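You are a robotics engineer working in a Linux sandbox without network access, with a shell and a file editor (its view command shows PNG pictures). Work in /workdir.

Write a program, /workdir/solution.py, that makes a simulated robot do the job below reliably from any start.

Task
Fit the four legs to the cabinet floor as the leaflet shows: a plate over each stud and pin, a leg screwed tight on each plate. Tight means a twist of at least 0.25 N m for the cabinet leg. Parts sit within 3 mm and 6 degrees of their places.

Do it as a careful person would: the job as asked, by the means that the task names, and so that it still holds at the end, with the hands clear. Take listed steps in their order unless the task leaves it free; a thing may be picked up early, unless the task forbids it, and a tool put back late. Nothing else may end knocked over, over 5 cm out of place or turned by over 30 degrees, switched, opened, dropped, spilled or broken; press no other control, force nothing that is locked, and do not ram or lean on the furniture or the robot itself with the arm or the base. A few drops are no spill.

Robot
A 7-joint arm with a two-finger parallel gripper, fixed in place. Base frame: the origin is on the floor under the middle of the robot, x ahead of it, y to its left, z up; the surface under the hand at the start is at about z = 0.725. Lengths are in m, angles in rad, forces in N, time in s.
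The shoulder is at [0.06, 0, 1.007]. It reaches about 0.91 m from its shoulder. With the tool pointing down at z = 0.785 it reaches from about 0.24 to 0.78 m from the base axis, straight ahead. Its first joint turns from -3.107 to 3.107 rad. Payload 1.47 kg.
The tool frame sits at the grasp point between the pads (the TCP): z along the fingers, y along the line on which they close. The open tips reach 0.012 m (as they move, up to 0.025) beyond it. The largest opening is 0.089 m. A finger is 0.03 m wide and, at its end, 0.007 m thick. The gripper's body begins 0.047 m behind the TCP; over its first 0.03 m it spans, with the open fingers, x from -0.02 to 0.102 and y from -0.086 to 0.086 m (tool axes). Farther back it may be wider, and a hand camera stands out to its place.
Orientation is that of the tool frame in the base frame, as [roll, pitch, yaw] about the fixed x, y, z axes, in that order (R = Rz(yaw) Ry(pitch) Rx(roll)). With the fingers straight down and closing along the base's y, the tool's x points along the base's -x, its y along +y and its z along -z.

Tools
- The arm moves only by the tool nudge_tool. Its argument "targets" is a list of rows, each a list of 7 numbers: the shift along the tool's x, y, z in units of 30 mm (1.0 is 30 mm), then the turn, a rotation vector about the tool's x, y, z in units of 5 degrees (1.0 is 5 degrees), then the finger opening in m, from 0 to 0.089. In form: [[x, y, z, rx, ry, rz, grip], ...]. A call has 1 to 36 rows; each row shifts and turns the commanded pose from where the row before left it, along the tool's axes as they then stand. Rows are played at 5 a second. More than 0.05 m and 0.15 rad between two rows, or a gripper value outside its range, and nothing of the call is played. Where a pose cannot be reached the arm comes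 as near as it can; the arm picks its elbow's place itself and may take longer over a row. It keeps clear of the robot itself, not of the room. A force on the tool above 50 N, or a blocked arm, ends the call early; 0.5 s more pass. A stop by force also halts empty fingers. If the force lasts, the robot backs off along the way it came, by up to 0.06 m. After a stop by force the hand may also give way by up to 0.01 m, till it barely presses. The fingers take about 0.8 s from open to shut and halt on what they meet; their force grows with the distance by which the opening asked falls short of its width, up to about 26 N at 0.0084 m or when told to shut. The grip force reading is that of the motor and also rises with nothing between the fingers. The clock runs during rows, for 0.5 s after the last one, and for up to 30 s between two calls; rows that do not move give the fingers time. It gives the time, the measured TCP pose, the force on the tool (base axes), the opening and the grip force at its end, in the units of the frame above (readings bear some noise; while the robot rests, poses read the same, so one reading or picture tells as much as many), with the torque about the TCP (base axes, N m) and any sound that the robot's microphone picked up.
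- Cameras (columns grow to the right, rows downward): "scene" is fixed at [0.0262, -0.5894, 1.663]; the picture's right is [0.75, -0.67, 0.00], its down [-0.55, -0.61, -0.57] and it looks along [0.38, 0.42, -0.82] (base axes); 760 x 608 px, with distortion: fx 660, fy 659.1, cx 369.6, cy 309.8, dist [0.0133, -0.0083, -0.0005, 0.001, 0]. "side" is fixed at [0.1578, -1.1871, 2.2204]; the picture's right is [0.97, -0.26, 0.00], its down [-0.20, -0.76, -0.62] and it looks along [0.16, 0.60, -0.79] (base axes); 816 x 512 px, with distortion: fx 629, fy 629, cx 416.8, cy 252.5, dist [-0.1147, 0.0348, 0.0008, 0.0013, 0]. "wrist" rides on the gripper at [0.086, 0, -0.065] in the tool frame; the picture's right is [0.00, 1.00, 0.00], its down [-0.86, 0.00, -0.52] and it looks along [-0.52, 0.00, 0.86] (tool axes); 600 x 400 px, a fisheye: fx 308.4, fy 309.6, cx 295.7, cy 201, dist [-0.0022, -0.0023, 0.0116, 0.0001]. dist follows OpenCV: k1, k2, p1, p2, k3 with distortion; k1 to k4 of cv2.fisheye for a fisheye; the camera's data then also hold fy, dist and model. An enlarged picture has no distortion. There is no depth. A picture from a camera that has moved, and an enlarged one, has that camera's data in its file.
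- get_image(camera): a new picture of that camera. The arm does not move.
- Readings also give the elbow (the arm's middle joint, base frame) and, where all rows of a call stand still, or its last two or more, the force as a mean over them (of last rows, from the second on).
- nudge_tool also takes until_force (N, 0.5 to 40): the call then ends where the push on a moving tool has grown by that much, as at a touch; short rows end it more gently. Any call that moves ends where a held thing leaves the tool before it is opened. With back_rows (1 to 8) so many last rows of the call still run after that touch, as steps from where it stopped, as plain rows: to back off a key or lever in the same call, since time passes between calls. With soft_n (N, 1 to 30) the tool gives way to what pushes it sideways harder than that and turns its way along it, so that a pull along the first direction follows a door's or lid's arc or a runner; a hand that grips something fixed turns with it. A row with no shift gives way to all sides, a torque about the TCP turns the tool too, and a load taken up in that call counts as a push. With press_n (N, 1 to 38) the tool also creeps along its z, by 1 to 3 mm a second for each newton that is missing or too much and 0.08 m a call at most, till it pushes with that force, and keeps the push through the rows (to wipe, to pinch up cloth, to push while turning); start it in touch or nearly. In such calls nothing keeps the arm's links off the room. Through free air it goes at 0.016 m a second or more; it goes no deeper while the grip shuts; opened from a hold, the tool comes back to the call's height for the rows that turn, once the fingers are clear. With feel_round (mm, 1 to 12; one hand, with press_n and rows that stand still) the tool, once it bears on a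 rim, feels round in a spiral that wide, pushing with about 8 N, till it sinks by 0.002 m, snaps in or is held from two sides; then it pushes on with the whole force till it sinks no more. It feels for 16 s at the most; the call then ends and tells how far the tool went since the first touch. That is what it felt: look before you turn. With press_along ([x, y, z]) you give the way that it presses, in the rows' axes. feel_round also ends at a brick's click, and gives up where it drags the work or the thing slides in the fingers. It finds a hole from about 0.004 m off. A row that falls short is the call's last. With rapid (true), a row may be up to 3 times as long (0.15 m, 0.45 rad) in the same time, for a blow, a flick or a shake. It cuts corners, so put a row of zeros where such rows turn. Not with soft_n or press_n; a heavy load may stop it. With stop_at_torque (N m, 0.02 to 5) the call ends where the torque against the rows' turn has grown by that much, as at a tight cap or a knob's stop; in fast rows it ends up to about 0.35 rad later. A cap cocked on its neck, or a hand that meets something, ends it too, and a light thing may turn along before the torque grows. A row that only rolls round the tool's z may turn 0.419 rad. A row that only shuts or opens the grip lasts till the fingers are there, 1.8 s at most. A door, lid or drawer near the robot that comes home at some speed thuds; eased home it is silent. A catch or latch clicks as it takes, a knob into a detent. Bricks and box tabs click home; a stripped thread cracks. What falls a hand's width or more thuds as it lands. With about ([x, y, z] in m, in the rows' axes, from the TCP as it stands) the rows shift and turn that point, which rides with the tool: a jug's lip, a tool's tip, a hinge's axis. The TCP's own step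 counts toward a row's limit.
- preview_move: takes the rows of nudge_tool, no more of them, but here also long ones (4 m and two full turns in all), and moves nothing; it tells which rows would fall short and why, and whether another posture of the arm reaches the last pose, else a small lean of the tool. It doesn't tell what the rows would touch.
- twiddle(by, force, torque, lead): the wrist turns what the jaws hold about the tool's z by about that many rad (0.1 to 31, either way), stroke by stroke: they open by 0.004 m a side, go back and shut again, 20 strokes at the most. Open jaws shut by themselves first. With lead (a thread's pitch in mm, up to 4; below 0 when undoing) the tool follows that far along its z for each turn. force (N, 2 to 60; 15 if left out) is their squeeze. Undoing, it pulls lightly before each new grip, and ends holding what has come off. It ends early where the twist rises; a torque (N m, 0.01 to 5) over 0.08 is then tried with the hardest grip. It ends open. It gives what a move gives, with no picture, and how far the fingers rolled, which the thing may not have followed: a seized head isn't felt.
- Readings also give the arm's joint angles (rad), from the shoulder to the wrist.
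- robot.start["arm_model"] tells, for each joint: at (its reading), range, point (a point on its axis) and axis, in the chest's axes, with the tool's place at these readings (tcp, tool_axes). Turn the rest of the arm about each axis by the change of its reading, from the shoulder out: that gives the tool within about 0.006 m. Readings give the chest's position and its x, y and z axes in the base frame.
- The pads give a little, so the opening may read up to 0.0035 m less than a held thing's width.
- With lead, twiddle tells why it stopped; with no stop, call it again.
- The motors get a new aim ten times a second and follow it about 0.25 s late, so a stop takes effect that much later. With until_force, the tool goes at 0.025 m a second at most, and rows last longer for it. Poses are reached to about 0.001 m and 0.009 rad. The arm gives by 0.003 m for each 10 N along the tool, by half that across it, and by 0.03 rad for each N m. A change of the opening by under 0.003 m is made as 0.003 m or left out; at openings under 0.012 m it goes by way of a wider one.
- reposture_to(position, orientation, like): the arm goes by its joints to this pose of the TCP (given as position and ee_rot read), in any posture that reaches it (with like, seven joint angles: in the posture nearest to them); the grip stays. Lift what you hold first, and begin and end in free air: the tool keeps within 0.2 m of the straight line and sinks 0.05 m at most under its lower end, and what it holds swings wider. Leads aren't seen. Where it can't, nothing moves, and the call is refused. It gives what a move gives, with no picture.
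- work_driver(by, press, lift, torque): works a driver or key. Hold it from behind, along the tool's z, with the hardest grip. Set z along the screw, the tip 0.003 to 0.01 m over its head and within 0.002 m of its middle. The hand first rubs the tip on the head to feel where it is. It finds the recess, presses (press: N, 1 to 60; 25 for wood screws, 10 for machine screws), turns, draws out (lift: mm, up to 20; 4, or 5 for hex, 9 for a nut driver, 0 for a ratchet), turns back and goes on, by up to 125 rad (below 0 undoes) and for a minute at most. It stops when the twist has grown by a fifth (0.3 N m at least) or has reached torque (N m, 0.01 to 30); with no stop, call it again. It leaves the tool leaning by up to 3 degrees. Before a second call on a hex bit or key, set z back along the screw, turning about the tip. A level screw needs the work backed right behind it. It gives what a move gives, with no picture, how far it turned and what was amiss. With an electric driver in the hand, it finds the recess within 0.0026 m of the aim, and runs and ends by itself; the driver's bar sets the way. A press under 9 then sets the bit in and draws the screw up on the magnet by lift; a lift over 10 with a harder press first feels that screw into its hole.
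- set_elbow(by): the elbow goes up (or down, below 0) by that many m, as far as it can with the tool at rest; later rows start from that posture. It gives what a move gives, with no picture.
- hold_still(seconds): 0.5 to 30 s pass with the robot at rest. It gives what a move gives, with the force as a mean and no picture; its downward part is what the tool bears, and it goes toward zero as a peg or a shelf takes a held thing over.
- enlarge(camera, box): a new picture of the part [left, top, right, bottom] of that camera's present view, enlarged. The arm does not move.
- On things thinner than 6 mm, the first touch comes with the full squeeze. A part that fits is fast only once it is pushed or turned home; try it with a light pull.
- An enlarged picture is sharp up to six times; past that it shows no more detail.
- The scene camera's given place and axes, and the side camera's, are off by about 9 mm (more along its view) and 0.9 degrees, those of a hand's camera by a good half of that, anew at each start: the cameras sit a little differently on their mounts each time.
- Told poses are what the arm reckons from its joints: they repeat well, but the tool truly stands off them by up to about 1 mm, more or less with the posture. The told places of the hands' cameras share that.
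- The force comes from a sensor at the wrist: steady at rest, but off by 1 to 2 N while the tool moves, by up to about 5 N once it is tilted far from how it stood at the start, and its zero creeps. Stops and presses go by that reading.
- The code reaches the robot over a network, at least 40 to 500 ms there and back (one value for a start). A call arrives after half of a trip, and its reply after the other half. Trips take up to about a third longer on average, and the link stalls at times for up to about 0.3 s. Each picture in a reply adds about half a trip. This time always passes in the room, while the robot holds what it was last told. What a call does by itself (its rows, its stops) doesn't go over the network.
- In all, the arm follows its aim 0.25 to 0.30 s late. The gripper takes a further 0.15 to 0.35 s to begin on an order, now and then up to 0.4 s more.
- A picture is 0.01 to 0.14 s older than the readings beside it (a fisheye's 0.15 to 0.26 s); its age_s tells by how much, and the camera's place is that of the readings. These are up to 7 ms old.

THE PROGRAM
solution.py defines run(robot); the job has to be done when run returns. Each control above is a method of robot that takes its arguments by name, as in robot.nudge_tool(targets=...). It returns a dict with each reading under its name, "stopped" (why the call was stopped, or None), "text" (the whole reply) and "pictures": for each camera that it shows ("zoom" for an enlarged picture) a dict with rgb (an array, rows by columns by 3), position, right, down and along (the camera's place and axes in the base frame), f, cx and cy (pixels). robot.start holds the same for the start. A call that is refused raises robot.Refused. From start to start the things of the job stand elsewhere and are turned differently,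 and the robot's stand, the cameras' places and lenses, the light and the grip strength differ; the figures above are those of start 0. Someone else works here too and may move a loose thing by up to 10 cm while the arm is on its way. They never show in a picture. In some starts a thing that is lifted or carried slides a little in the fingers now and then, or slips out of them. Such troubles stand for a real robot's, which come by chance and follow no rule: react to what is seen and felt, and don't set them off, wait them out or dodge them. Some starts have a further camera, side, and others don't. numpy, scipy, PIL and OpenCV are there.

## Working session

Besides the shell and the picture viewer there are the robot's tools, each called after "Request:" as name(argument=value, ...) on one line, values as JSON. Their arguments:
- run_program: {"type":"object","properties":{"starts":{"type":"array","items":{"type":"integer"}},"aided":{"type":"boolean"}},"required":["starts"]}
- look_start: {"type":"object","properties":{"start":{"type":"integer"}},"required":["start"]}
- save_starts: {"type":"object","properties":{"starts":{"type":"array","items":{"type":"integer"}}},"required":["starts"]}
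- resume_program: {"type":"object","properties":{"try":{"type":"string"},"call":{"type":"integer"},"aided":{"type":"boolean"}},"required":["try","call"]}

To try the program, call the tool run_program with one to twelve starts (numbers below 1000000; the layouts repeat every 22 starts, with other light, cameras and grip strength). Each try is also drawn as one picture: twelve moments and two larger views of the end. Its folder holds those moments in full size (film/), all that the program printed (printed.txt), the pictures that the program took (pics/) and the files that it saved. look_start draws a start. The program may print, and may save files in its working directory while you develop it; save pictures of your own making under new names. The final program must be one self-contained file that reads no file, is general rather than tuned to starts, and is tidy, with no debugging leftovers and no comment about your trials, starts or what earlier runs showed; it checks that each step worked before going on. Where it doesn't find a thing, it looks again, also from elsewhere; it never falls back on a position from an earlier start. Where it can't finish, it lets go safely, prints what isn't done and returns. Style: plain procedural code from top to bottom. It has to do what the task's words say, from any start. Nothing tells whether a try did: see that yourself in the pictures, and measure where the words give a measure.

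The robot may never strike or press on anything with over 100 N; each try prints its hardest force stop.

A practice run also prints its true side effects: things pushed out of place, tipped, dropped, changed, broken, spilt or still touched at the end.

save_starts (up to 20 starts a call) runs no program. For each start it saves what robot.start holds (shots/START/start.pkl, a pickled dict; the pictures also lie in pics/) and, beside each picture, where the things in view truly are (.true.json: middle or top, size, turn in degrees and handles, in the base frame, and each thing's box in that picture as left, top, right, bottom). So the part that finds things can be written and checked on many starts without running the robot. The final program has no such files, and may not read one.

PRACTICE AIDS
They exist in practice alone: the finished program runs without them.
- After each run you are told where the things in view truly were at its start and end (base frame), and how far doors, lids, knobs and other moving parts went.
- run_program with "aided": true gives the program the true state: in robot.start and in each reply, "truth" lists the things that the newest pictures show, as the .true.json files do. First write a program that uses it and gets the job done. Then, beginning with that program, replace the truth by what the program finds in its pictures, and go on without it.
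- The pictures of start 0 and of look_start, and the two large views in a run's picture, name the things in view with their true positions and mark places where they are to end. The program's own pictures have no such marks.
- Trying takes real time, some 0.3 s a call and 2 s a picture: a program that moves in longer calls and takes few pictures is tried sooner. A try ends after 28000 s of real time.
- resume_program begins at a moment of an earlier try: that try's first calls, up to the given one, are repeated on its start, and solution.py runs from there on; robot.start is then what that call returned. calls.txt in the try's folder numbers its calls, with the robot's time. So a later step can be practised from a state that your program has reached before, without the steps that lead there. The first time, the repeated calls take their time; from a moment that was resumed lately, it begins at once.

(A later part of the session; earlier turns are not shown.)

```bash
cd /workdir; for s in 0 1 2 4 7 8 9 10 12; do echo "== $s"; grep -B4 "didn't go over" runs/008_start$s/notes.txt | grep -v '  #' | grep -v '^--' | cut -c1-200; done
```

```text
== 0
[221 790s] see_seat [ 408.3 -180.6  755. ] rv[  0.  -0. -90.] {'plate': np.float64(0.75), 'station': np.float64(0.62), 'stud': np.float64(0.79)} cpu0.2
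[223 794s] look_in_hand True [-2.5  1.1 96. ] x[-100.    -1.3   -2.1] z[   2.1   -0.6 -100. ] found 0.65 reading [-0.3  0.2  0.5] cpu0.1
[223 794s] PRINT the leg didn't go over the stud; looking again
[252 878s] see_seat [ 408.2 -180.4  755. ] rv[  0.   0. -90.] {'plate': np.float64(0.76), 'station': np.float64(0.62), 'stud': np.float64(0.76)} cpu0.2
[254 881s] look_in_hand True [-2.8 -0.6 96.5] x[-100.    -0.4   -2.3] z[   2.3    1.2 -100. ] found 0.69 reading [-1.   0.3  0.2] cpu0.1
[254 881s] PRINT the leg didn't go over the stud; looking again
[281 961s] see_seat [ 408. -180.  755.] rv[  0.   -0.  -89.9] {'plate': np.float64(0.81), 'station': np.float64(0.62), 'stud': np.float64(0.77)} cpu0.2
[283 965s] look_in_hand True [-2.   1.1 93.3] x[-100.    -2.7   -0.6] z[   0.6   -0.8 -100. ] found 0.93 reading [0.2 0.4 0.3] cpu0.1
[283 965s] PRINT the leg didn't go over the stud; looking again
[310 1047s] see_seat [ 408.4 -180.6  755. ] rv[  0.  -0. -90.] {'plate': np.float64(0.78), 'station': np.float64(0.62), 'stud': np.float64(0.77)} cpu0.2
[312 1050s] look_in_hand True [-2.2  0.  93.6] x[-100.    -1.8   -0.4] z[   0.4    0.3 -100. ] found 0.93 reading [-0.3  0.8  0.2] cpu0.1
[312 1050s] PRINT the leg didn't go over the stud; looking again
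== 1
[256 720s] see_seat [ 573.2 -216.7  755. ] rv[  0.    0.  -90.5] {'plate': np.float64(0.56), 'station': np.float64(0.56), 'stud': np.float64(0.82)} cpu0.2
[258 724s] look_in_hand True [-2.1 -1.2 93. ] x[-99.9  -3.5   2.2] z[  -2.2    1.1 -100. ] found 0.90 reading [-0.1  0.5  0.2] cpu0.1
[258 724s] PRINT the leg didn't go over the stud; looking again
[305 841s] see_seat [ 573.3 -216.7  755. ] rv[  0.   0. -91.] {'plate': np.float64(0.64), 'station': np.float64(0.56), 'stud': np.float64(0.82)} cpu0.1
[307 843s] look_in_hand True [-0.6  0.9 92.6] x[-100.     0.9    1.4] z[  -1.5   -1.4 -100. ] found 0.94 reading [-0.   0.5  0.4] cpu0.1
[307 843s] PRINT the leg didn't go over the stud; looking again
[407 1143s] see_seat [ 573.7 -216.5  755. ] rv[  0.    0.  -90.8] {'plate': np.float64(0.63), 'station': np.float64(0.56), 'stud': np.float64(0.82)} cpu0.2
[409 1148s] look_in_hand True [-1.6  0.1 93.7] x[-100.    -0.1    1.3] z[  -1.3   -0.4 -100. ] found 0.17 reading [-0.   0.4  0.3] cpu1.7
[409 1148s] PRINT the leg didn't go over the stud; looking again
== 2
[297 953s] see_seat [594.1 211.  755. ] rv[ 0.  -0.  87.5] {'plate': np.float64(0.59), 'station': np.float64(0.54), 'stud': np.float64(0.76)} cpu0.2
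[299 956s] look_in_hand True [-7.6  0.2 98.6] x[-99.9  -0.1  -4.9] z[  4.9   0.  -99.9] found 0.90 reading [-1.1  1.7  0.7] cpu0.1
[299 956s] PRINT the leg didn't go over the stud; looking again
[327 1037s] see_seat [594.3 210.8 755. ] rv[-0.  -0.  87.6] {'plate': np.float64(0.63), 'station': np.float64(0.54), 'stud': np.float64(0.7)} cpu0.2
[329 1040s] look_in_hand True [-2.4  0.2 94.1] x[-100.    -1.5   -0.9] z[   0.9    0.1 -100. ] found 0.92 reading [-0.8  0.3  0.1] cpu0.1
[329 1040s] PRINT the leg didn't go over the stud; looking again
== 4
[175 459s] look_in_hand True [ 0.5 -0.4 22.2] x[-100.    -0.3    2.3] z[  -2.3   -0.3 -100. ] found 0.85 reading [0.1 0.2 0.3] cpu0.1
[176 461s] PRINT the plate didn't go over the stud; looking again
[273 673s] look_in_hand True [ 0.  -0.4 21.9] x[-100.    -0.5    1.7] z[  -1.7   -1.  -100. ] found 0.84 reading [ 0.3 -0.   0.5] cpu0.1
[274 674s] PRINT the plate didn't go over the stud; looking again
[464 1066s] look_in_hand True [ 3.6  0.4 91.3] x[-99.8  -1.8   5.3] z[ -5.3  -1.  -99.9] found 0.90 reading [-0.2 -0.5  0.2] cpu0.1
[465 1068s] PRINT the leg didn't go over the stud; looking again
[600 1343s] look_in_hand True [ 0.   1.  95.6] x[-99.8   6.9   0.7] z[  -0.9   -1.7 -100. ] found 0.84 reading [-0.2 -0.6 -0. ] cpu0.1
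[601 1345s] PRINT the leg didn't go over the stud; looking again
[736 1619s] look_in_hand True [ 1.2  0.9 94.4] x[-99.9  -3.9   1.5] z[  -1.4   -1.7 -100. ] found 0.91 reading [ 0.  -0.   0.4] cpu0.1
[737 1621s] PRINT the leg didn't go over the stud; looking again
[830 1838s] see_seat [375.3 166.1 755. ] rv[-0.  0. 96.] {'plate': np.float64(0.54), 'station': np.float64(0.6), 'stud': np.float64(0.72)} cpu0.2
[832 1843s] look_in_hand True [ 2.3  0.7 91.4] x[-99.7  -7.3   3.8] z[ -3.7  -1.5 -99.9] found 0.82 reading [-0.3 -0.6  0.2] cpu0.1
[832 1843s] PRINT the leg didn't go over the stud; looking again
[981 2205s] see_seat [ 555.4 -193.8  755. ] rv[ -0.   -0.  -84.9] {'plate': np.float64(0.54), 'station': np.float64(0.6), 'stud': np.float64(0.85)} cpu0.2
[983 2208s] look_in_hand True [ 2.1  1.  92.8] x[-99.8  -6.5   2.6] z[  -2.5   -1.8 -100. ] found 0.88 reading [ 0.1 -1.   0.6] cpu0.1
[983 2208s] PRINT the leg didn't go over the stud; looking again
[1098 2453s] see_seat [ 555.1 -194.2  755. ] rv[ -0.   -0.  -84.6] {'plate': np.float64(0.48), 'station': np.float64(0.6), 'stud': np.float64(0.83)} cpu0.2
[1100 2457s] look_in_hand True [-1.3  0.  93.1] x[-99.9  -0.4  -4. ] z[  4.   -0.5 -99.9] found 0.69 reading [ 0.1 -0.1  0.3] cpu0.1
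[1100 2457s] PRINT the leg didn't go over the stud; looking again
== 7
[202 684s] see_seat [428. 185. 755.] rv[-0.  -0.  96.1] {'plate': np.float64(0.76), 'station': np.float64(0.71), 'stud': np.float64(0.73)} cpu0.2
[204 688s] look_in_hand True [-1.5  1.  93.9] x[-100.    -2.9    0.8] z[  -0.8   -1.9 -100. ] found 0.13 reading [-0.1  0.1 -0.4] cpu1.9
[204 688s] PRINT the leg didn't go over the stud; looking again
[280 876s] see_seat [427.9 184.1 755. ] rv[-0.   0.  96.1] {'plate': np.float64(0.79), 'station': np.float64(0.71), 'stud': np.float64(0.73)} cpu0.2
[282 878s] look_in_hand True [-1.9  0.4 94. ] x[-100.    -1.9    0.1] z[  -0.    -1.2 -100. ] found 0.88 reading [ 0.1 -0.4 -0.3] cpu0.1
[282 878s] PRINT the leg didn't go over the stud; looking again
[315 973s] see_seat [572.6 198.6 755. ] rv[ 0.  -0.  96.2] {'plate': np.float64(0.82), 'station': np.float64(0.71), 'stud': np.float64(0.85)} cpu0.2
[317 976s] look_in_hand True [-1.  -0.3 94.6] x[-100.    -2.9    1. ] z[  -1.    -0.3 -100. ] found 0.91 reading [-0.2  0.8  0.1] cpu0.1
[317 976s] PRINT the leg didn't go over the stud; looking again
[689 2291s] see_seat [571. 200. 755.] rv[-0.   0.  96.2] {'plate': np.float64(0.84), 'station': np.float64(0.71), 'stud': np.float64(0.81)} cpu0.2
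[691 2293s] look_in_hand True [-0.8  0.2 92.2] x[-100.    -1.2    1.3] z[  -1.2   -0.9 -100. ] found 0.91 reading [ 0.3 -0.5  0.5] cpu0.1
[691 2293s] PRINT the leg didn't go over the stud; looking again
== 8
[219 603s] see_seat [484.1 -68.9 755. ] rv[  0.   -0.  -83.5] {'plate': np.float64(0.82), 'station': np.float64(0.62), 'stud': np.float64(0.76)} cpu0.1
[221 606s] look_in_hand True [-0.6 -0.7 94.8] x[-100.    -0.7    0.4] z[  -0.4   -1.  -100. ] found 0.91 reading [-0.6  0.7 -0.4] cpu0.1
[221 606s] PRINT the leg didn't go over the stud; looking again
[281 748s] see_seat [594.7 321.6 755. ] rv[-0.  -0.  95.9] {'plate': np.float64(0.65), 'station': np.float64(0.62), 'stud': np.float64(0.79)} cpu0.2
[283 751s] look_in_hand True [-2.3 -0.1 95.4] x[-100.    -0.3    0.4] z[  -0.4   -1.7 -100. ] found 0.91 reading [0.1 0.5 0.1] cpu0.1
[283 751s] PRINT the leg didn't go over the stud; looking again
[342 901s] see_seat [627.8 -58.4 755. ] rv[  0.    0.  -83.7] {'plate': np.float64(0.61), 'station': np.float64(0.62), 'stud': np.float64(0.78)} cpu0.2
[344 903s] look_in_hand True [-3.2  0.5 95.3] x[-100.    -0.1    0.4] z[  -0.4   -2.4 -100. ] found 0.90 reading [0.2 0.5 0.2] cpu0.1
[344 903s] PRINT the leg didn't go over the stud; looking again
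[401 1076s] see_seat [626.4 -57.4 755. ] rv[  0.    0.  -83.8] {'plate': np.float64(0.55), 'station': np.float64(0.62), 'stud': np.float64(0.77)} cpu0.2
[403 1078s] look_in_hand True [-1.1  1.3 94.9] x[-99.9   3.9   0.6] z[ -0.7  -3.3 -99.9] found 0.91 reading [ 0.3 -0.8  0.7] cpu0.1
[403 1078s] PRINT the leg didn't go over the stud; looking again
[480 1267s] see_seat [449.2 307.1 755. ] rv[ 0.  -0.  95.7] {'plate': np.float64(0.53), 'station': np.float64(0.62), 'stud': np.float64(0.77)} cpu0.1
[482 1270s] look_in_hand True [-0.7 -0.5 95.5] x[-99.9   4.    0.3] z[  -0.3   -1.3 -100. ] found 0.90 reading [ 0.5 -0.2  0.5] cpu0.1
[482 1270s] PRINT the leg didn't go over the stud; looking again
== 9
[188 703s] see_seat [519.8 234.2 755. ] rv[ 0. -0. 90.] {'plate': np.float64(0.82), 'station': np.float64(0.73), 'stud': np.float64(0.83)} cpu0.1
[190 708s] look_in_hand True [-2.9  0.3 94.6] x[-100.    -1.5    1. ] z[  -1.    -0.3 -100. ] found 0.90 reading [ 0.2 -0.7  0.2] cpu0.1
[190 708s] PRINT the leg didn't go over the stud; looking again
[217 775s] see_seat [519.7 234.7 755. ] rv[ 0.  -0.  90.1] {'plate': np.float64(0.84), 'station': np.float64(0.73), 'stud': np.float64(0.79)} cpu0.2
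[219 778s] look_in_hand True [-2.5 -0.  94.1] x[-100.     1.3    0.5] z[  -0.5    0.  -100. ] found 0.91 reading [0.1 0.2 0.4] cpu0.1
[219 778s] PRINT the leg didn't go over the stud; looking again
[286 1158s] see_seat [377.  235.1 755. ] rv[ 0.  -0.  90.2] {'plate': np.float64(0.82), 'station': np.float64(0.73), 'stud': np.float64(0.82)} cpu0.2
[288 1161s] look_in_hand True [-2.2 -0.2 94.3] x[-100.    -0.1    0.9] z[  -0.9    0.2 -100. ] found 0.91 reading [ 0.2 -1.2  0.2] cpu0.1
[288 1161s] PRINT the leg didn't go over the stud; looking again
[370 1567s] see_seat [ 521.7 -143.5  755. ] rv[  0.    0.  -89.9] {'plate': np.float64(0.75), 'station': np.float64(0.73), 'stud': np.float64(0.87)} cpu0.2
[372 1569s] look_in_hand True [-2.3  0.1 94.9] x[-100.    -1.2   -0.3] z[   0.3   -0.1 -100. ] found 0.92 reading [-0.1  0.  -0.4] cpu0.1
[372 1569s] PRINT the leg didn't go over the stud; looking again
[399 1635s] see_seat [ 522.2 -143.1  755. ] rv[  0.    0.  -89.9] {'plate': np.float64(0.8), 'station': np.float64(0.73), 'stud': np.float64(0.88)} cpu0.2
[401 1638s] look_in_hand True [-1.9  0.5 94.9] x[-100.     0.1    0.3] z[  -0.3   -0.6 -100. ] found 0.92 reading [-0.1  0.   0.2] cpu0.1
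[401 1638s] PRINT the leg didn't go over the stud; looking again
== 10
[170 488s] see_seat [529.5 148.  755. ] rv[-0.  -0.  87.3] {'plate': np.float64(0.71), 'station': np.float64(0.69), 'stud': np.float64(0.85)} cpu0.2
[172 492s] look_in_hand True [-1.6  0.8 94.5] x[-99.9  -3.3   0.4] z[  -0.4   -0.6 -100. ] found 0.91 reading [-0.4  0.5  0.1] cpu0.1
[172 492s] PRINT the leg didn't go over the stud; looking again
== 12
[244 788s] see_seat [565. 125. 755.] rv[ 0.  -0.  90.6] {'plate': np.float64(0.8), 'station': np.float64(0.58), 'stud': np.float64(0.81)} cpu0.2
[246 791s] look_in_hand True [ -1.7  -1.  100.9] x[-99.9  -3.   -1.1] z[   1.     2.1 -100. ] found 0.89 reading [-0.3 -0.1  0.7] cpu0.1
[246 791s] PRINT the leg didn't go over the stud; looking again
```

```bash
cd /workdir; grep -v '  #' runs/008_start4/notes.txt | cut -c1-220 | sed -n 1,140p
```

```text
[20 78s] solve_mount misfit 0.42 [433.  178.7 744.6] rv[ 0.   0.  87.9] cpu0.0
[20 78s] solve_mount misfit 0.36 [433.  178.7 744.8] rv[ 0.  0. 88.] cpu0.0
[20 78s] calibrate True [ -1.4   3.8  -0.6   7.4   1.8 -14.3] cpu2.3
[20 91s] survey panel [501.7 -16.4 743. ] rv[-0.  -0.  87.8] leaflet [ 740. -140.  725.] rv[0. 0. 0.]
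      plate [ 389.1 -331.6  731. ] ax[48.4 87.5 -0. ] s0.85
      plate [ 501.6 -353.6  731. ] ax[-99.1 -13.4   0. ] s0.76
      plate [758.6 154.6 731. ] ax[98.5 17.3  0. ] s0.59
      plate [478.1 430.4 731. ] ax[-90.8  41.9  -0. ] s0.55
      leg [ 465.9 -467.   748.8] ax[ 29.6 -95.4   3.6] s0.72
      leg [ 703.3 -471.5  748.8] ax[ 93.2 -36.    3.6] s0.68
      leg [607.1 341.  748.8] ax[-10.1  99.4   3.6] s0.61
      leg [498.5 295.7 748.8] ax[95.7 28.9  3.6] s0.58 cpu7.0
[20 91s] next_move plate [ 389.1 -331.6  731. ] ax[48.4 87.5 -0. ] s0.85 -> station 3 [ 422.4 -203.5  743. ] costs 0.3 0.8 w0.054 o0.078 z[  -0.    0. -100.] cpu0.2
[20 91s] > take
[24 102s] look_at_part plate [ 389.7 -327.9  731. ] ax[48.4 87.5  0. ] s0.78 found 0.81 cpu0.1
[26 105s] lower left -0.2 xy [ 0.6 -0.3] F[0.2, 0.0, 0.5] cpu0.0
[27 107s] lower left -0.7 xy [ 1.  -0.4] F[-0.1, 0.2, 0.4] cpu0.0
[29 111s] > mount
[32 127s] see_seat [ 419.6 -200.9  743. ] rv[  0.   -0.  -91.4] {'plate': np.float64(0.81), 'station': np.float64(0.5)} cpu0.2
[34 130s] look_in_hand True [-0.7 -0.4 21.8] x[-100.     0.6    0.5] z[  -0.5   -0.6 -100. ] found 0.83 reading [ 0.2 -0.7 -0.4] cpu0.1
[37 134s] centre_over part off [ 0.2 -0.1 31.7] lag [-0.4  0.3  0.3] cpu0.0
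[38 145s] lower left 6.5 xy [ 0.3 -0.6] F[-0.2, 0.2, 1.1] cpu0.0
[42 149s] is_seated True 0.76 cpu0.1
[42 149s] PRINT plate 1 of 4 is fitted
[42 150s] next_move plate [ 501.6 -353.6  731. ] ax[-99.1 -13.4   0. ] s0.76 -> station 2 [ 563.5 -206.4  743. ] costs 0.2 0.8 w0.054 o0.078 z[   0.   -0. -100.] cpu0.2
[42 150s] > take
[44 154s] look_at_part plate [ 501.  -349.3  731. ] ax[-98.9 -14.5   0. ] s0.76 found 0.81 cpu0.1
[46 157s] lower left -0.5 xy [ 0.2 -0.4] F[0.1, 0.1, 0.6] cpu0.0
[47 158s] lower left -0.1 xy [-0.1  0.1] F[0.3, 0.2, 0.4] cpu0.0
[49 162s] > mount
[51 168s] see_seat [ 563.3 -205.9  743. ] rv[ -0.   -0.  -91.5] {'plate': np.float64(0.81), 'station': np.float64(0.52), 'stud': np.float64(0.64)} cpu0.2
[53 171s] look_in_hand True [-1.  -0.4 22.4] x[-99.8  -0.2   6.9] z[ -6.9  -0.4 -99.8] found 0.85 reading [-0.2 -0.7 -0.3] cpu0.1
[59 178s] centre_over part off [ 0.4 -0.4 29. ] lag [-0.3  1.2  1. ] cpu0.0
[60 192s] lower left 6.5 xy [ 0.6 -1.1] F[-0.8, -1.0, 0.9] cpu0.0
[62 196s] look_in_hand True [-1.  -0.4 22.4] x[-99.7  -0.3   7.3] z[ -7.3  -0.4 -99.7] found 0.83 reading [ 0.3 -0.4  0.5] cpu0.1
[64 199s] see_seat [ 564.  -206.3  743. ] rv[  0.   -0.  -91.4] {'plate': np.float64(0.83), 'station': np.float64(0.55), 'stud': np.float64(0.64)} cpu0.1
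[66 202s] look_in_hand True [-1.  -0.4 22.4] x[-99.7  -0.3   7.3] z[ -7.3  -0.4 -99.7] found 0.83 reading [ 0.1 -0.9  0.2] cpu0.1
[72 209s] centre_over part off [-0.7  0.3 30.1] lag [-0.2 -0.  -0.2] cpu0.0
[73 219s] lower left 6.5 xy [-0.2  0.4] F[-0.5, -0.7, 1.1] cpu0.0
[77 224s] is_seated True 0.75 cpu0.1
[77 224s] PRINT plate 2 of 4 is fitted
[77 224s] next_move plate [758.6 154.6 731. ] ax[98.5 17.3  0. ] s0.59 -> station 1 [578.6 173.4 743. ] costs 0.9 1.1 w0.054 o0.078 z[   0.   -0. -100.] cpu0.2
[77 224s] > take
[80 230s] look_at_part plate [756.6 158.  731. ] ax[98.7 16.3  0. ] s0.70 found 0.73 cpu0.1
[82 234s] lower left -0.1 xy [0.3 0.5] F[-0.2, 0.2, 0.3] cpu0.0
[83 236s] lower left 0.5 xy [-0.1  0.4] F[-0.1, 0.2, 0.0] cpu0.0
[85 241s] > mount
[86 250s] PRINT a plate slipped out of the fingers; looking again
[86 250s] > get_clear
[97 278s] survey panel [502.  -15.2 743. ] rv[-0.   0.  87.9] leaflet [ 742.5 -140.   725. ] rv[0. 0. 0.]
      plate [680.5 180.6 731. ] ax[-31.2 -95.   -0. ] s0.74
      plate [478.4 429.9 731. ] ax[-90.8  41.9   0. ] s0.63
      leg [606.8 341.8 748.8] ax[-10.   99.4   3.6] s0.71
      leg [498.5 295.8 748.8] ax[95.6 29.2  3.6] s0.70
      leg [ 466.8 -466.   748.8] ax[ 29.8 -95.4   3.6] s0.64
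      leg [ 704.1 -469.8  748.8] ax[ 93.4 -35.5   3.6] s0.56 cpu7.3
[97 279s] next_move plate [680.5 180.6 731. ] ax[-31.2 -95.   -0. ] s0.74 -> station 1 [580.8 172.1 743. ] costs 0.3 0.8 w0.054 o0.078 z[   0.   -0. -100.] cpu0.2
[97 279s] > take
[99 289s] look_at_part plate [675.9 181.  731. ] ax[-31.7 -94.8   0. ] s0.66 found 0.68 cpu0.1
[101 292s] lower left -0.4 xy [ 0.4 -0.3] F[-0.1, 0.0, 0.0] cpu0.0
[102 294s] lower left -0.0 xy [ 0.1 -0.3] F[0.0, 0.2, 0.0] cpu0.0
[104 298s] > mount
[106 310s] see_seat [576.8 174.9 743. ] rv[-0.  0. 88.] {'plate': np.float64(0.68), 'station': np.float64(0.59), 'stud': np.float64(0.64)} cpu0.1
[108 312s] look_in_hand True [ 0.4 -0.4 22.3] x[-100.    -0.3    0.4] z[  -0.4   -0.2 -100. ] found 0.85 reading [0.1 0.2 0.3] cpu0.1
[114 320s] centre_over part off [-0.1  0.4 30.8] lag [ 0.2  0.3 -0.8] cpu0.0
[115 331s] lower left 6.6 xy [ 0.5 -0.2] F[0.3, 0.0, 0.4] cpu0.0
[117 337s] look_in_hand True [ 0.4 -0.4 22.3] x[-100.    -0.3    0.9] z[  -0.9   -0.1 -100. ] found 0.85 reading [-0.2  0.2  0. ] cpu0.1
[119 340s] see_seat [577.3 175.  743. ] rv[-0.  0. 88.] {'plate': np.float64(0.85), 'station': np.float64(0.6), 'stud': np.float64(0.64)} cpu0.1
[121 342s] look_in_hand True [ 0.4 -0.4 22.4] x[-100.    -0.3    0.9] z[  -0.9   -0.3 -100. ] found 0.85 reading [-0.2  0.3  0.4] cpu0.1
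[127 349s] centre_over part off [ 0.4  0.5 30.2] lag [-0.3  0.6 -0.2] cpu0.0
[128 359s] lower left 6.9 xy [ 0.6 -0. ] F[-0.5, -0.4, 0.8] cpu0.0
[130 363s] look_in_hand True [ 0.4 -0.4 22.3] x[-100.    -0.3    0.7] z[  -0.7   -0.2 -100. ] found 0.85 reading [ 0.1  0.2 -0.1] cpu0.1
[132 366s] see_seat [577.  175.1 743. ] rv[-0.  0. 88.] {'plate': np.float64(0.85), 'station': np.float64(0.6), 'stud': np.float64(0.64)} cpu0.1
[134 369s] look_in_hand True [ 0.3 -0.4 22.4] x[-100.    -0.3    0.6] z[  -0.6   -0.3 -100. ] found 0.85 reading [-0.1  0.1  0.3] cpu0.1
[140 376s] centre_over part off [ 0.4 -0.5 29.3] lag [-0.6  0.6  0.7] cpu0.0
[141 379s] lower left 31.9 xy [ 0.2 -0.9] F[-0.3, -0.2, -0.2] cpu0.0
[143 382s] look_in_hand True [ 0.4 -0.4 22.3] x[-100.    -0.3    0.7] z[  -0.7   -0.2 -100. ] found 0.85 reading [-0.   0.2  0.1] cpu0.1
[145 384s] see_seat [577.3 174.5 743. ] rv[-0.   0.  88.1] {'plate': np.float64(0.85), 'station': np.float64(0.6), 'stud': np.float64(0.64)} cpu0.2
[147 387s] look_in_hand True [ 0.3 -0.4 22.3] x[-100.    -0.3    0.7] z[  -0.7   -0.4 -100. ] found 0.85 reading [0.3 0.1 0.3] cpu0.1
[152 392s] centre_over part off [ 0.1 -0.3 30.7] lag [-0.3  0.6 -0.2] cpu0.0
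[153 406s] lower left 6.7 xy [ 1.1 -0.1] F[0.2, 0.1, 0.4] cpu0.0
[155 411s] look_in_hand True [ 0.4 -0.4 22.3] x[-100.    -0.3    1.1] z[  -1.1   -0.3 -100. ] found 0.85 reading [0.1 0.  0.5] cpu0.1
[157 414s] see_seat [577.1 175.  743. ] rv[-0.  0. 88.] {'plate': np.float64(0.85), 'station': np.float64(0.61), 'stud': np.float64(0.64)} cpu0.2
[159 417s] look_in_hand True [ 0.4 -0.4 22.3] x[-100.    -0.4    1.1] z[  -1.1   -0.5 -100. ] found 0.86 reading [-0.1  0.6  0.1] cpu0.1
[162 421s] centre_over part off [ 0.3 -0.  31.8] lag [-0.3  0.8  0.2] cpu0.0
[163 433s] lower left 6.9 xy [ 0.6 -1.2] F[-0.5, -0.2, 0.1] cpu0.0
[165 437s] look_in_hand True [ 0.4 -0.4 22.3] x[-100.    -0.4    1.9] z[  -1.9   -0.4 -100. ] found 0.85 reading [0.  0.3 0.6] cpu0.1
[167 439s] see_seat [577.1 174.8 743. ] rv[-0.   0.  88.1] {'plate': np.float64(0.85), 'station': np.float64(0.63), 'stud': np.float64(0.64)} cpu0.1
[169 441s] look_in_hand True [ 0.4 -0.4 22.3] x[-100.    -0.4    1.8] z[  -1.8   -0.5 -100. ] found 0.86 reading [0.9 0.  0.6] cpu0.1
[172 444s] centre_over part off [-0.2  0.2 31.8] lag [-0.4  0.1  0.2] cpu0.0
[173 454s] lower left 6.7 xy [0.7 0.6] F[-0.5, 0.2, 1.2] cpu0.0
[175 459s] look_in_hand True [ 0.5 -0.4 22.2] x[-100.    -0.3    2.3] z[  -2.3   -0.3 -100. ] found 0.85 reading [0.1 0.2 0.3] cpu0.1
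[176 461s] PRINT the plate didn't go over the stud; looking again
[176 461s] > get_clear
[177 462s] > put_back
[177 462s] > set_down
[179 467s] look_in_hand True [ 0.4 -0.5 22.3] x[-100.    -0.2    2.3] z[  -2.3   -0.1 -100. ] found 0.88 reading [-0.6  0.6  0.5] cpu0.1
[181 471s] lower left 0.3 xy [-0.4  1.5] F[-0.2, -0.3, 0.0] cpu0.0
[182 473s] lower left 7.7 xy [-0.1  1.1] F[-0.4, 0.1, 0.9] cpu0.0
[195 496s] survey panel [501.6 -15.2 743. ] rv[-0.   0.  87.9] leaflet [ 742.5 -140.   725. ] rv[0. 0. 0.]
      plate [680.3 214.  731. ] ax[-86.6  50.1  -0. ] s0.70
      plate [477.8 430.4 731. ] ax[-91.1  41.2  -0. ] s0.53
      leg [ 466.5 -465.4  748.8] ax[ 29.8 -95.4   3.6] s0.69
      leg [ 703.5 -469.6  748.8] ax[ 93.2 -36.    3.6] s0.64
      leg [607.4 341.2 748.8] ax[-9.8 99.5  3.6] s0.60
      leg [498.8 296.  748.8] ax[95.2 30.3  3.6] s0.55 cpu6.3
[195 497s] next_move plate [680.3 214.  731. ] ax[-86.6  50.1  -0. ] s0.70 -> station 1 [580.4 172.  743. ] costs 0.4 1.0 w0.054 o0.078 z[   0.    0. -100.] cpu0.2
[195 497s] > take
[198 506s] look_at_part plate [674.8 216.9 731. ] ax[-86.7  49.9   0. ] s0.76 found 0.82 cpu0.1
[200 509s] lower left 0.3 xy [0.1 0.5] F[-0.2, -0.1, 0.2] cpu0.0
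[201 511s] lower left -0.5 xy [-0.4  0.2] F[-0.1, 0.0, 0.1] cpu0.0
[203 515s] > mount
[205 521s] see_seat [576.6 176.2 743. ] rv[-0.   0.  87.9] {'plate': np.float64(0.82), 'station': np.float64(0.62), 'stud': np.float64(0.64)} cpu0.1
[207 523s] look_in_hand True [ 0.  -0.4 22. ] x[-100.    -0.6    0.5] z[  -0.5   -0.7 -100. ] found 0.86 reading [0.4 0.5 0.4] cpu0.1
[213 531s] centre_over part off [ 0.5 -0.4 29.7] lag [-0.1 -0.4  0.3] cpu0.0
[214 542s] lower left 6.8 xy [0.4 0.2] F[-0.5, 0.2, 1.1] cpu0.0
[216 547s] look_in_hand True [ 0.  -0.4 22.1] x[-100.    -0.7    0.6] z[  -0.6   -0.7 -100. ] found 0.85 reading [0.3 0.2 0.2] cpu0.1
[218 551s] see_seat [577.5 174.9 743. ] rv[-0.  0. 88.] {'plate': np.float64(0.85), 'station': np.float64(0.6), 'stud': np.float64(0.64)} cpu0.2
[220 554s] look_in_hand True [ 0.  -0.4 22.1] x[-100.    -0.6    0.6] z[  -0.6   -0.6 -100. ] found 0.85 reading [-0.4  0.3  0.6] cpu0.1
[223 557s] centre_over part off [-0.1 -0.1 31.5] lag [-0.1  0.1  0.5] cpu0.0
[224 567s] lower left 7.0 xy [0.3 0.5] F[-0.6, -0.1, 0.8] cpu0.0
[226 570s] look_in_hand True [ 0.  -0.4 22.1] x[-100.    -0.6    0.5] z[  -0.5   -0.6 -100. ] found 0.85 reading [0.4 0.5 0.4] cpu0.1
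[228 572s] see_seat [576.8 174.8 743. ] rv[-0.   0.  88.1] {'plate': np.float64(0.85), 'station': np.float64(0.64), 'stud': np.float64(0.64)} cpu0.1
[230 575s] look_in_hand True [-0.  -0.4 22.1] x[-100.    -0.7    0.5] z[  -0.5   -0.6 -100. ] found 0.86 reading [0.1 0.5 0.1] cpu0.1
[234 580s] centre_over part off [-0.1  0.  31.4] lag [ 0.1  0.3 -0.4] cpu0.0
[235 590s] lower left 6.7 xy [0.  0.5] F[-0.8, 0.2, 1.0] cpu0.0
[237 595s] look_in_hand True [ 0.  -0.4 22.1] x[-100.    -0.6    1. ] z[  -1.    -0.7 -100. ] found 0.86 reading [0.1 0.1 0.2] cpu0.1
[239 597s] see_seat [577.  173.7 743. ] rv[-0.   0.  88.1] {'plate': np.float64(0.86), 'station': np.float64(0.64), 'stud': np.float64(0.64)} cpu0.1
[241 600s] look_in_hand True [ 0.  -0.4 22.1] x[-100.    -0.7    1. ] z[  -1.    -0.7 -100. ] found 0.85 reading [-0.1  0.4  0.1] cpu0.1
[244 604s] centre_over part off [-0.1  0.1 31.3] lag [-0.2  0.2  0.8] cpu0.0
[245 614s] lower left 6.7 xy [1.  0.8] F[0.4, 1.0, 1.1] cpu0.0
[247 618s] look_in_hand True [ 0.  -0.4 22.1] x[-100.    -0.6    1.1] z[  -1.1   -0.7 -100. ] found 0.86 reading [0.  0.4 0.1] cpu0.1
[249 621s] see_seat [576.8 175.  743. ] rv[-0.   0.  87.9] {'plate': np.float64(0.86), 'station': np.float64(0.58), 'stud': np.float64(0.64)} cpu0.1
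[251 623s] look_in_hand True [ 0.  -0.4 22.1] x[-100.    -0.7    1.2] z[  -1.2   -0.8 -100. ] found 0.87 reading [-0.   0.3  0.2] cpu0.1
[257 631s] centre_over part off [ 0.   0.6 30.1] lag [ 0.  -1.3 -0.1] cpu0.0
[258 643s] lower left 6.8 xy [0.2 1.1] F[-0.7, -1.2, 0.6] cpu0.0
[260 647s] look_in_hand True [ 0.1 -0.4 22. ] x[-100.    -0.7    1.6] z[  -1.6   -0.8 -100. ] found 0.86 reading [0.  0.2 0.1] cpu0.1
[262 649s] see_seat [577.5 175.  743. ] rv[-0.  0. 88.] {'plate': np.float64(0.86), 'station': np.float64(0.62), 'stud': np.float64(0.64)} cpu0.1
[264 652s] look_in_hand True [ 0.1 -0.4 22. ] x[-100.    -0.7    1.6] z[  -1.6   -0.9 -100. ] found 0.86 reading [-0.2  0.3  0.5] cpu0.1
[270 658s] centre_over part off [-0.3 -0.7 29.5] lag [ 0.6 -1.7  0.5] cpu0.0
```

View /workdir/runs/008_start4/film.png

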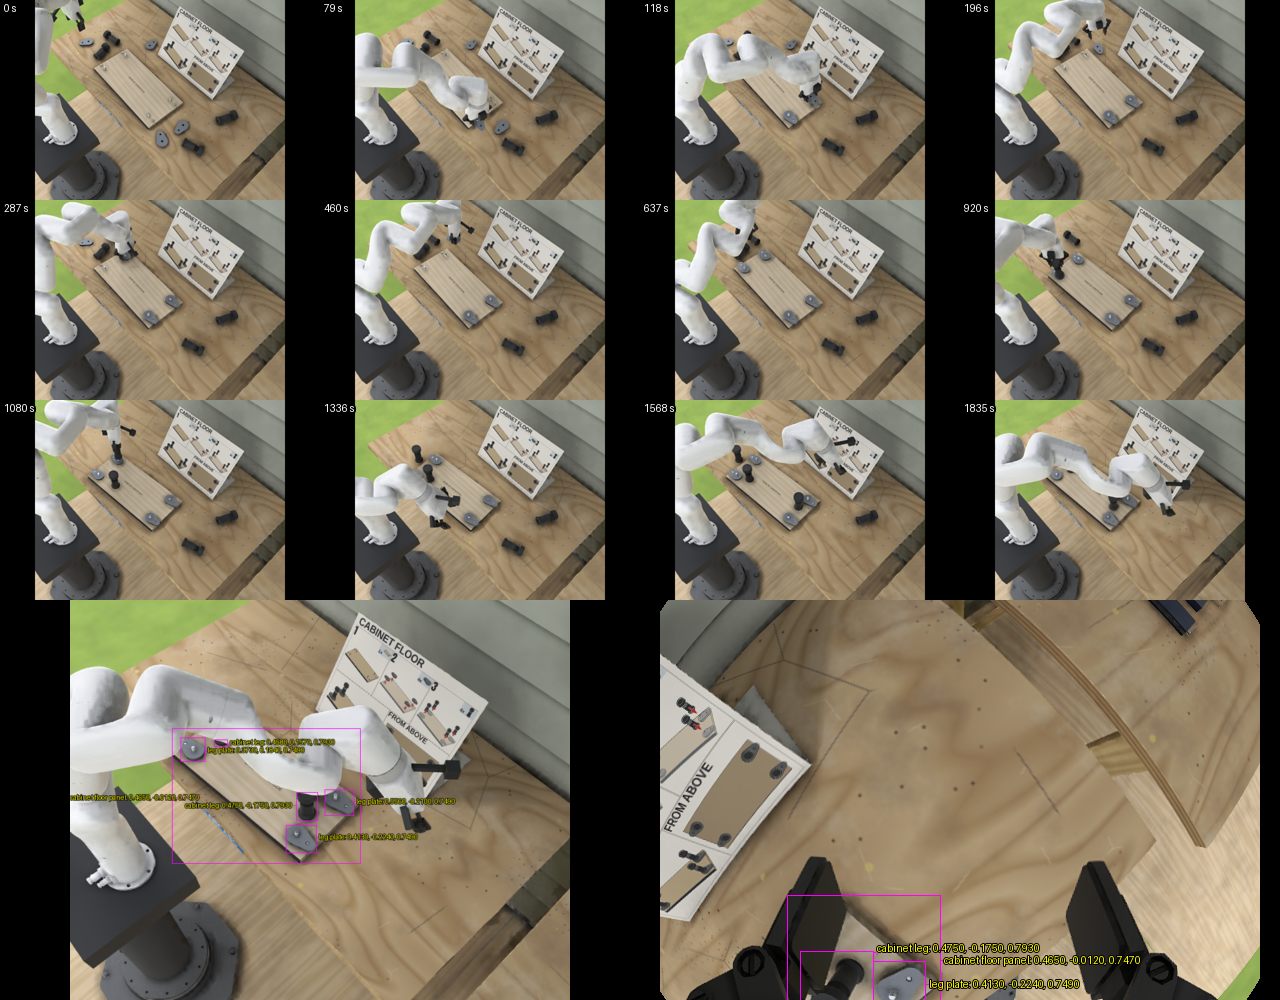

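```bash
cd /workdir; for s in 1 7 8 10; do echo "== $s"; grep -v '  #' runs/008_start$s/notes.txt | grep -B3 "isn't where it was\|no leg can" | grep -v "^--\|> take" | cut -c1-190 | head -40; done
```

```text
== 1
[155 421s] next_move leg [394.5 341.1 775. ] ax[  0.   0. 100.] s1.00 -> station 0 [434.  164.3 755. ] costs 0.1 1.1 w0.05 o0.074 z[   0.   -0. -100.] cpu0.8
[157 424s] look_at_part None found 0.15 cpu0.1
[157 424s] PRINT a leg isn't where it was; looking again
[326 890s] next_move leg [ 546.9 -154.3  793. ] ax[  -0.    0. -100.] s0.66 -> lying  [ 590.2 -119.3  765. ] costs 1.9 1.6 w0.035 o0.059 z[ 68.8 -16.2 -70.7] cpu1.6
[328 899s] look_at_part None found 0.30 cpu0.1
[328 899s] PRINT a leg isn't where it was; looking again
[340 927s] next_move leg [ 546.7 -154.4  793. ] ax[  -0.    0. -100.] s0.66 -> lying  [ 413.4 -119.4  765. ] costs 2.4 1.9 w0.035 o0.059 z[-33.9 -62.1 -70.7] cpu1.7
[342 939s] look_at_part None found 0.33 cpu0.1
[342 939s] PRINT a leg isn't where it was; looking again
[352 972s] next_move leg [ 546.5 -155.1  793. ] ax[  -0.    0. -100.] s0.67 -> lying  [ 589.8 -120.1  765. ] costs 2.2 1.6 w0.035 o0.059 z[-49.4 -50.6 -70.7] cpu1.6
[354 983s] look_at_part None found 0.31 cpu0.1
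[354 983s] PRINT a leg isn't where it was; looking again
[365 1014s] next_move leg [ 546.5 -154.1  793. ] ax[  -0.    0. -100.] s0.66 -> lying  [ 589.8 -149.1  765. ] costs 2.2 2.3 w0.035 o0.059 z[ -1.8  70.7 -70.7] cpu1.9
[367 1026s] look_at_part None found 0.32 cpu0.1
[367 1026s] PRINT a leg isn't where it was; looking again
== 7
[177 635s] next_move leg [314.  374.2 775. ] ax[  0.   0. 100.] s1.00 -> station 0 [429.5 183.4 755. ] costs 0.2 1.4 w0.05 o0.074 z[  -0.    0. -100.] cpu0.8
[179 639s] look_at_part None found 0.71 cpu0.1
[179 639s] PRINT a leg isn't where it was; looking again
[391 1329s] next_move leg [574.8 106.7 793. ] ax[   0.   -0. -100.] s0.49 -> lying  [588.  101.7 765. ] costs 1.7 0.6 w0.035 o0.059 z[ 68.7  16.6 -70.7] cpu1.6
[393 1334s] look_at_part None found 0.32 cpu0.1
[393 1334s] PRINT a leg isn't where it was; looking again
[404 1359s] next_move leg [574.9 105.9 793. ] ax[   0.   -0. -100.] s0.49 -> lying  [588.2 100.9 765. ] costs 1.8 0.6 w0.035 o0.059 z[ 68.9  15.8 -70.7] cpu1.7
[406 1369s] look_at_part None found 0.32 cpu0.1
[406 1369s] PRINT a leg isn't where it was; looking again
[482 1543s] > screw_tight
[489 1798s] is_seated True 0.65 cpu0.1
[489 1798s] PRINT leg 3 of 4 is fitted
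[489 1798s] PRINT no leg can be seen and taken; looking again
[489 1798s] > get_clear
[517 1874s] survey panel [522.1   2.3 743. ] rv[-0.   0.  95.8] leaflet [717.5 -32.5 725. ] rv[0.  0.  6.9] cpu15.1
[517 1874s] PRINT no leg can be seen and taken; looking again
[517 1874s] > get_clear
[547 1958s] survey panel [521.7   5.9 743. ] rv[-0.  0. 96.] leaflet [717.5 -32.5 725. ] rv[0.  0.  6.9] cpu15.0
[547 1958s] PRINT no leg can be seen and taken; looking again
[547 1958s] > get_clear
[578 2044s] survey panel [522.3   2.7 743. ] rv[-0.   0.  95.7] leaflet [717.5 -32.5 725. ] rv[0.  0.  6.9] cpu15.7
[578 2044s] PRINT no leg can be seen and taken; looking again
[578 2044s] > get_clear
[609 2124s] survey panel [522.4   2.6 743. ] rv[-0.   0.  95.9] leaflet [717.5 -32.5 725. ] rv[0.  0.  6.9] cpu16.2
[609 2124s] PRINT no leg can be seen and taken; looking again
[609 2124s] > get_clear
[639 2189s] survey panel [522.2   2.8 743. ] rv[-0.   0.  95.7] leaflet [717.5 -32.5 725. ] rv[0.  0.  6.9] cpu15.7
[639 2189s] PRINT no leg can be seen and taken; looking again
[639 2189s] > get_clear
[670 2253s] survey panel [521.9   2.8 743. ] rv[-0.   0.  95.8] leaflet [717.5 -32.5 725. ] rv[0.  0.  6.9] cpu15.7
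[670 2253s] PRINT no leg can be seen and taken; looking again
[711 2327s] next_move leg [574.4 109.7 793. ] ax[   0.   -0. -100.] s0.48 -> lying  [587.7 134.7 765. ] costs 2.3 1.5 w0.035 o0.059 z[  1.6  70.7 -70.7] cpu1.7
[714 2334s] look_at_part None found 0.33 cpu0.1
[714 2334s] PRINT a leg isn't where it was; looking again
== 8
[493 1299s] lower left -0.4 xy [-1.  -0.1] F[1.1, -0.4, -0.6] cpu0.0
[494 1303s] lower left 4.5 xy [-0.6  0.2] F[1.3, -0.3, 0.7] cpu0.0
[525 1375s] survey panel [543.9 121.8 743. ] rv[-0.  -0.  95.2] leaflet [735.   92.5 725. ] rv[0.  0.  5.2] cpu16.7
[525 1375s] PRINT no leg can be seen and taken; looking again
[525 1375s] > get_clear
[555 1454s] survey panel [543.1 120.6 743. ] rv[ 0.  -0.  94.9] leaflet [735.  90. 725.] rv[0.  0.  5.2] cpu16.4
[555 1454s] PRINT no leg can be seen and taken; looking again
[555 1454s] > get_clear
[585 1524s] survey panel [543.6 125.4 743. ] rv[-0.   0.  95.2] leaflet [735.   92.5 725. ] rv[0.  0.  5.2] cpu16.9
[585 1524s] PRINT no leg can be seen and taken; looking again
== 10
[339 1320s] > screw_tight
[346 1544s] is_seated True 0.64 cpu0.1
[346 1544s] PRINT leg 3 of 4 is fitted
[346 1544s] PRINT no leg can be seen and taken; looking again
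```

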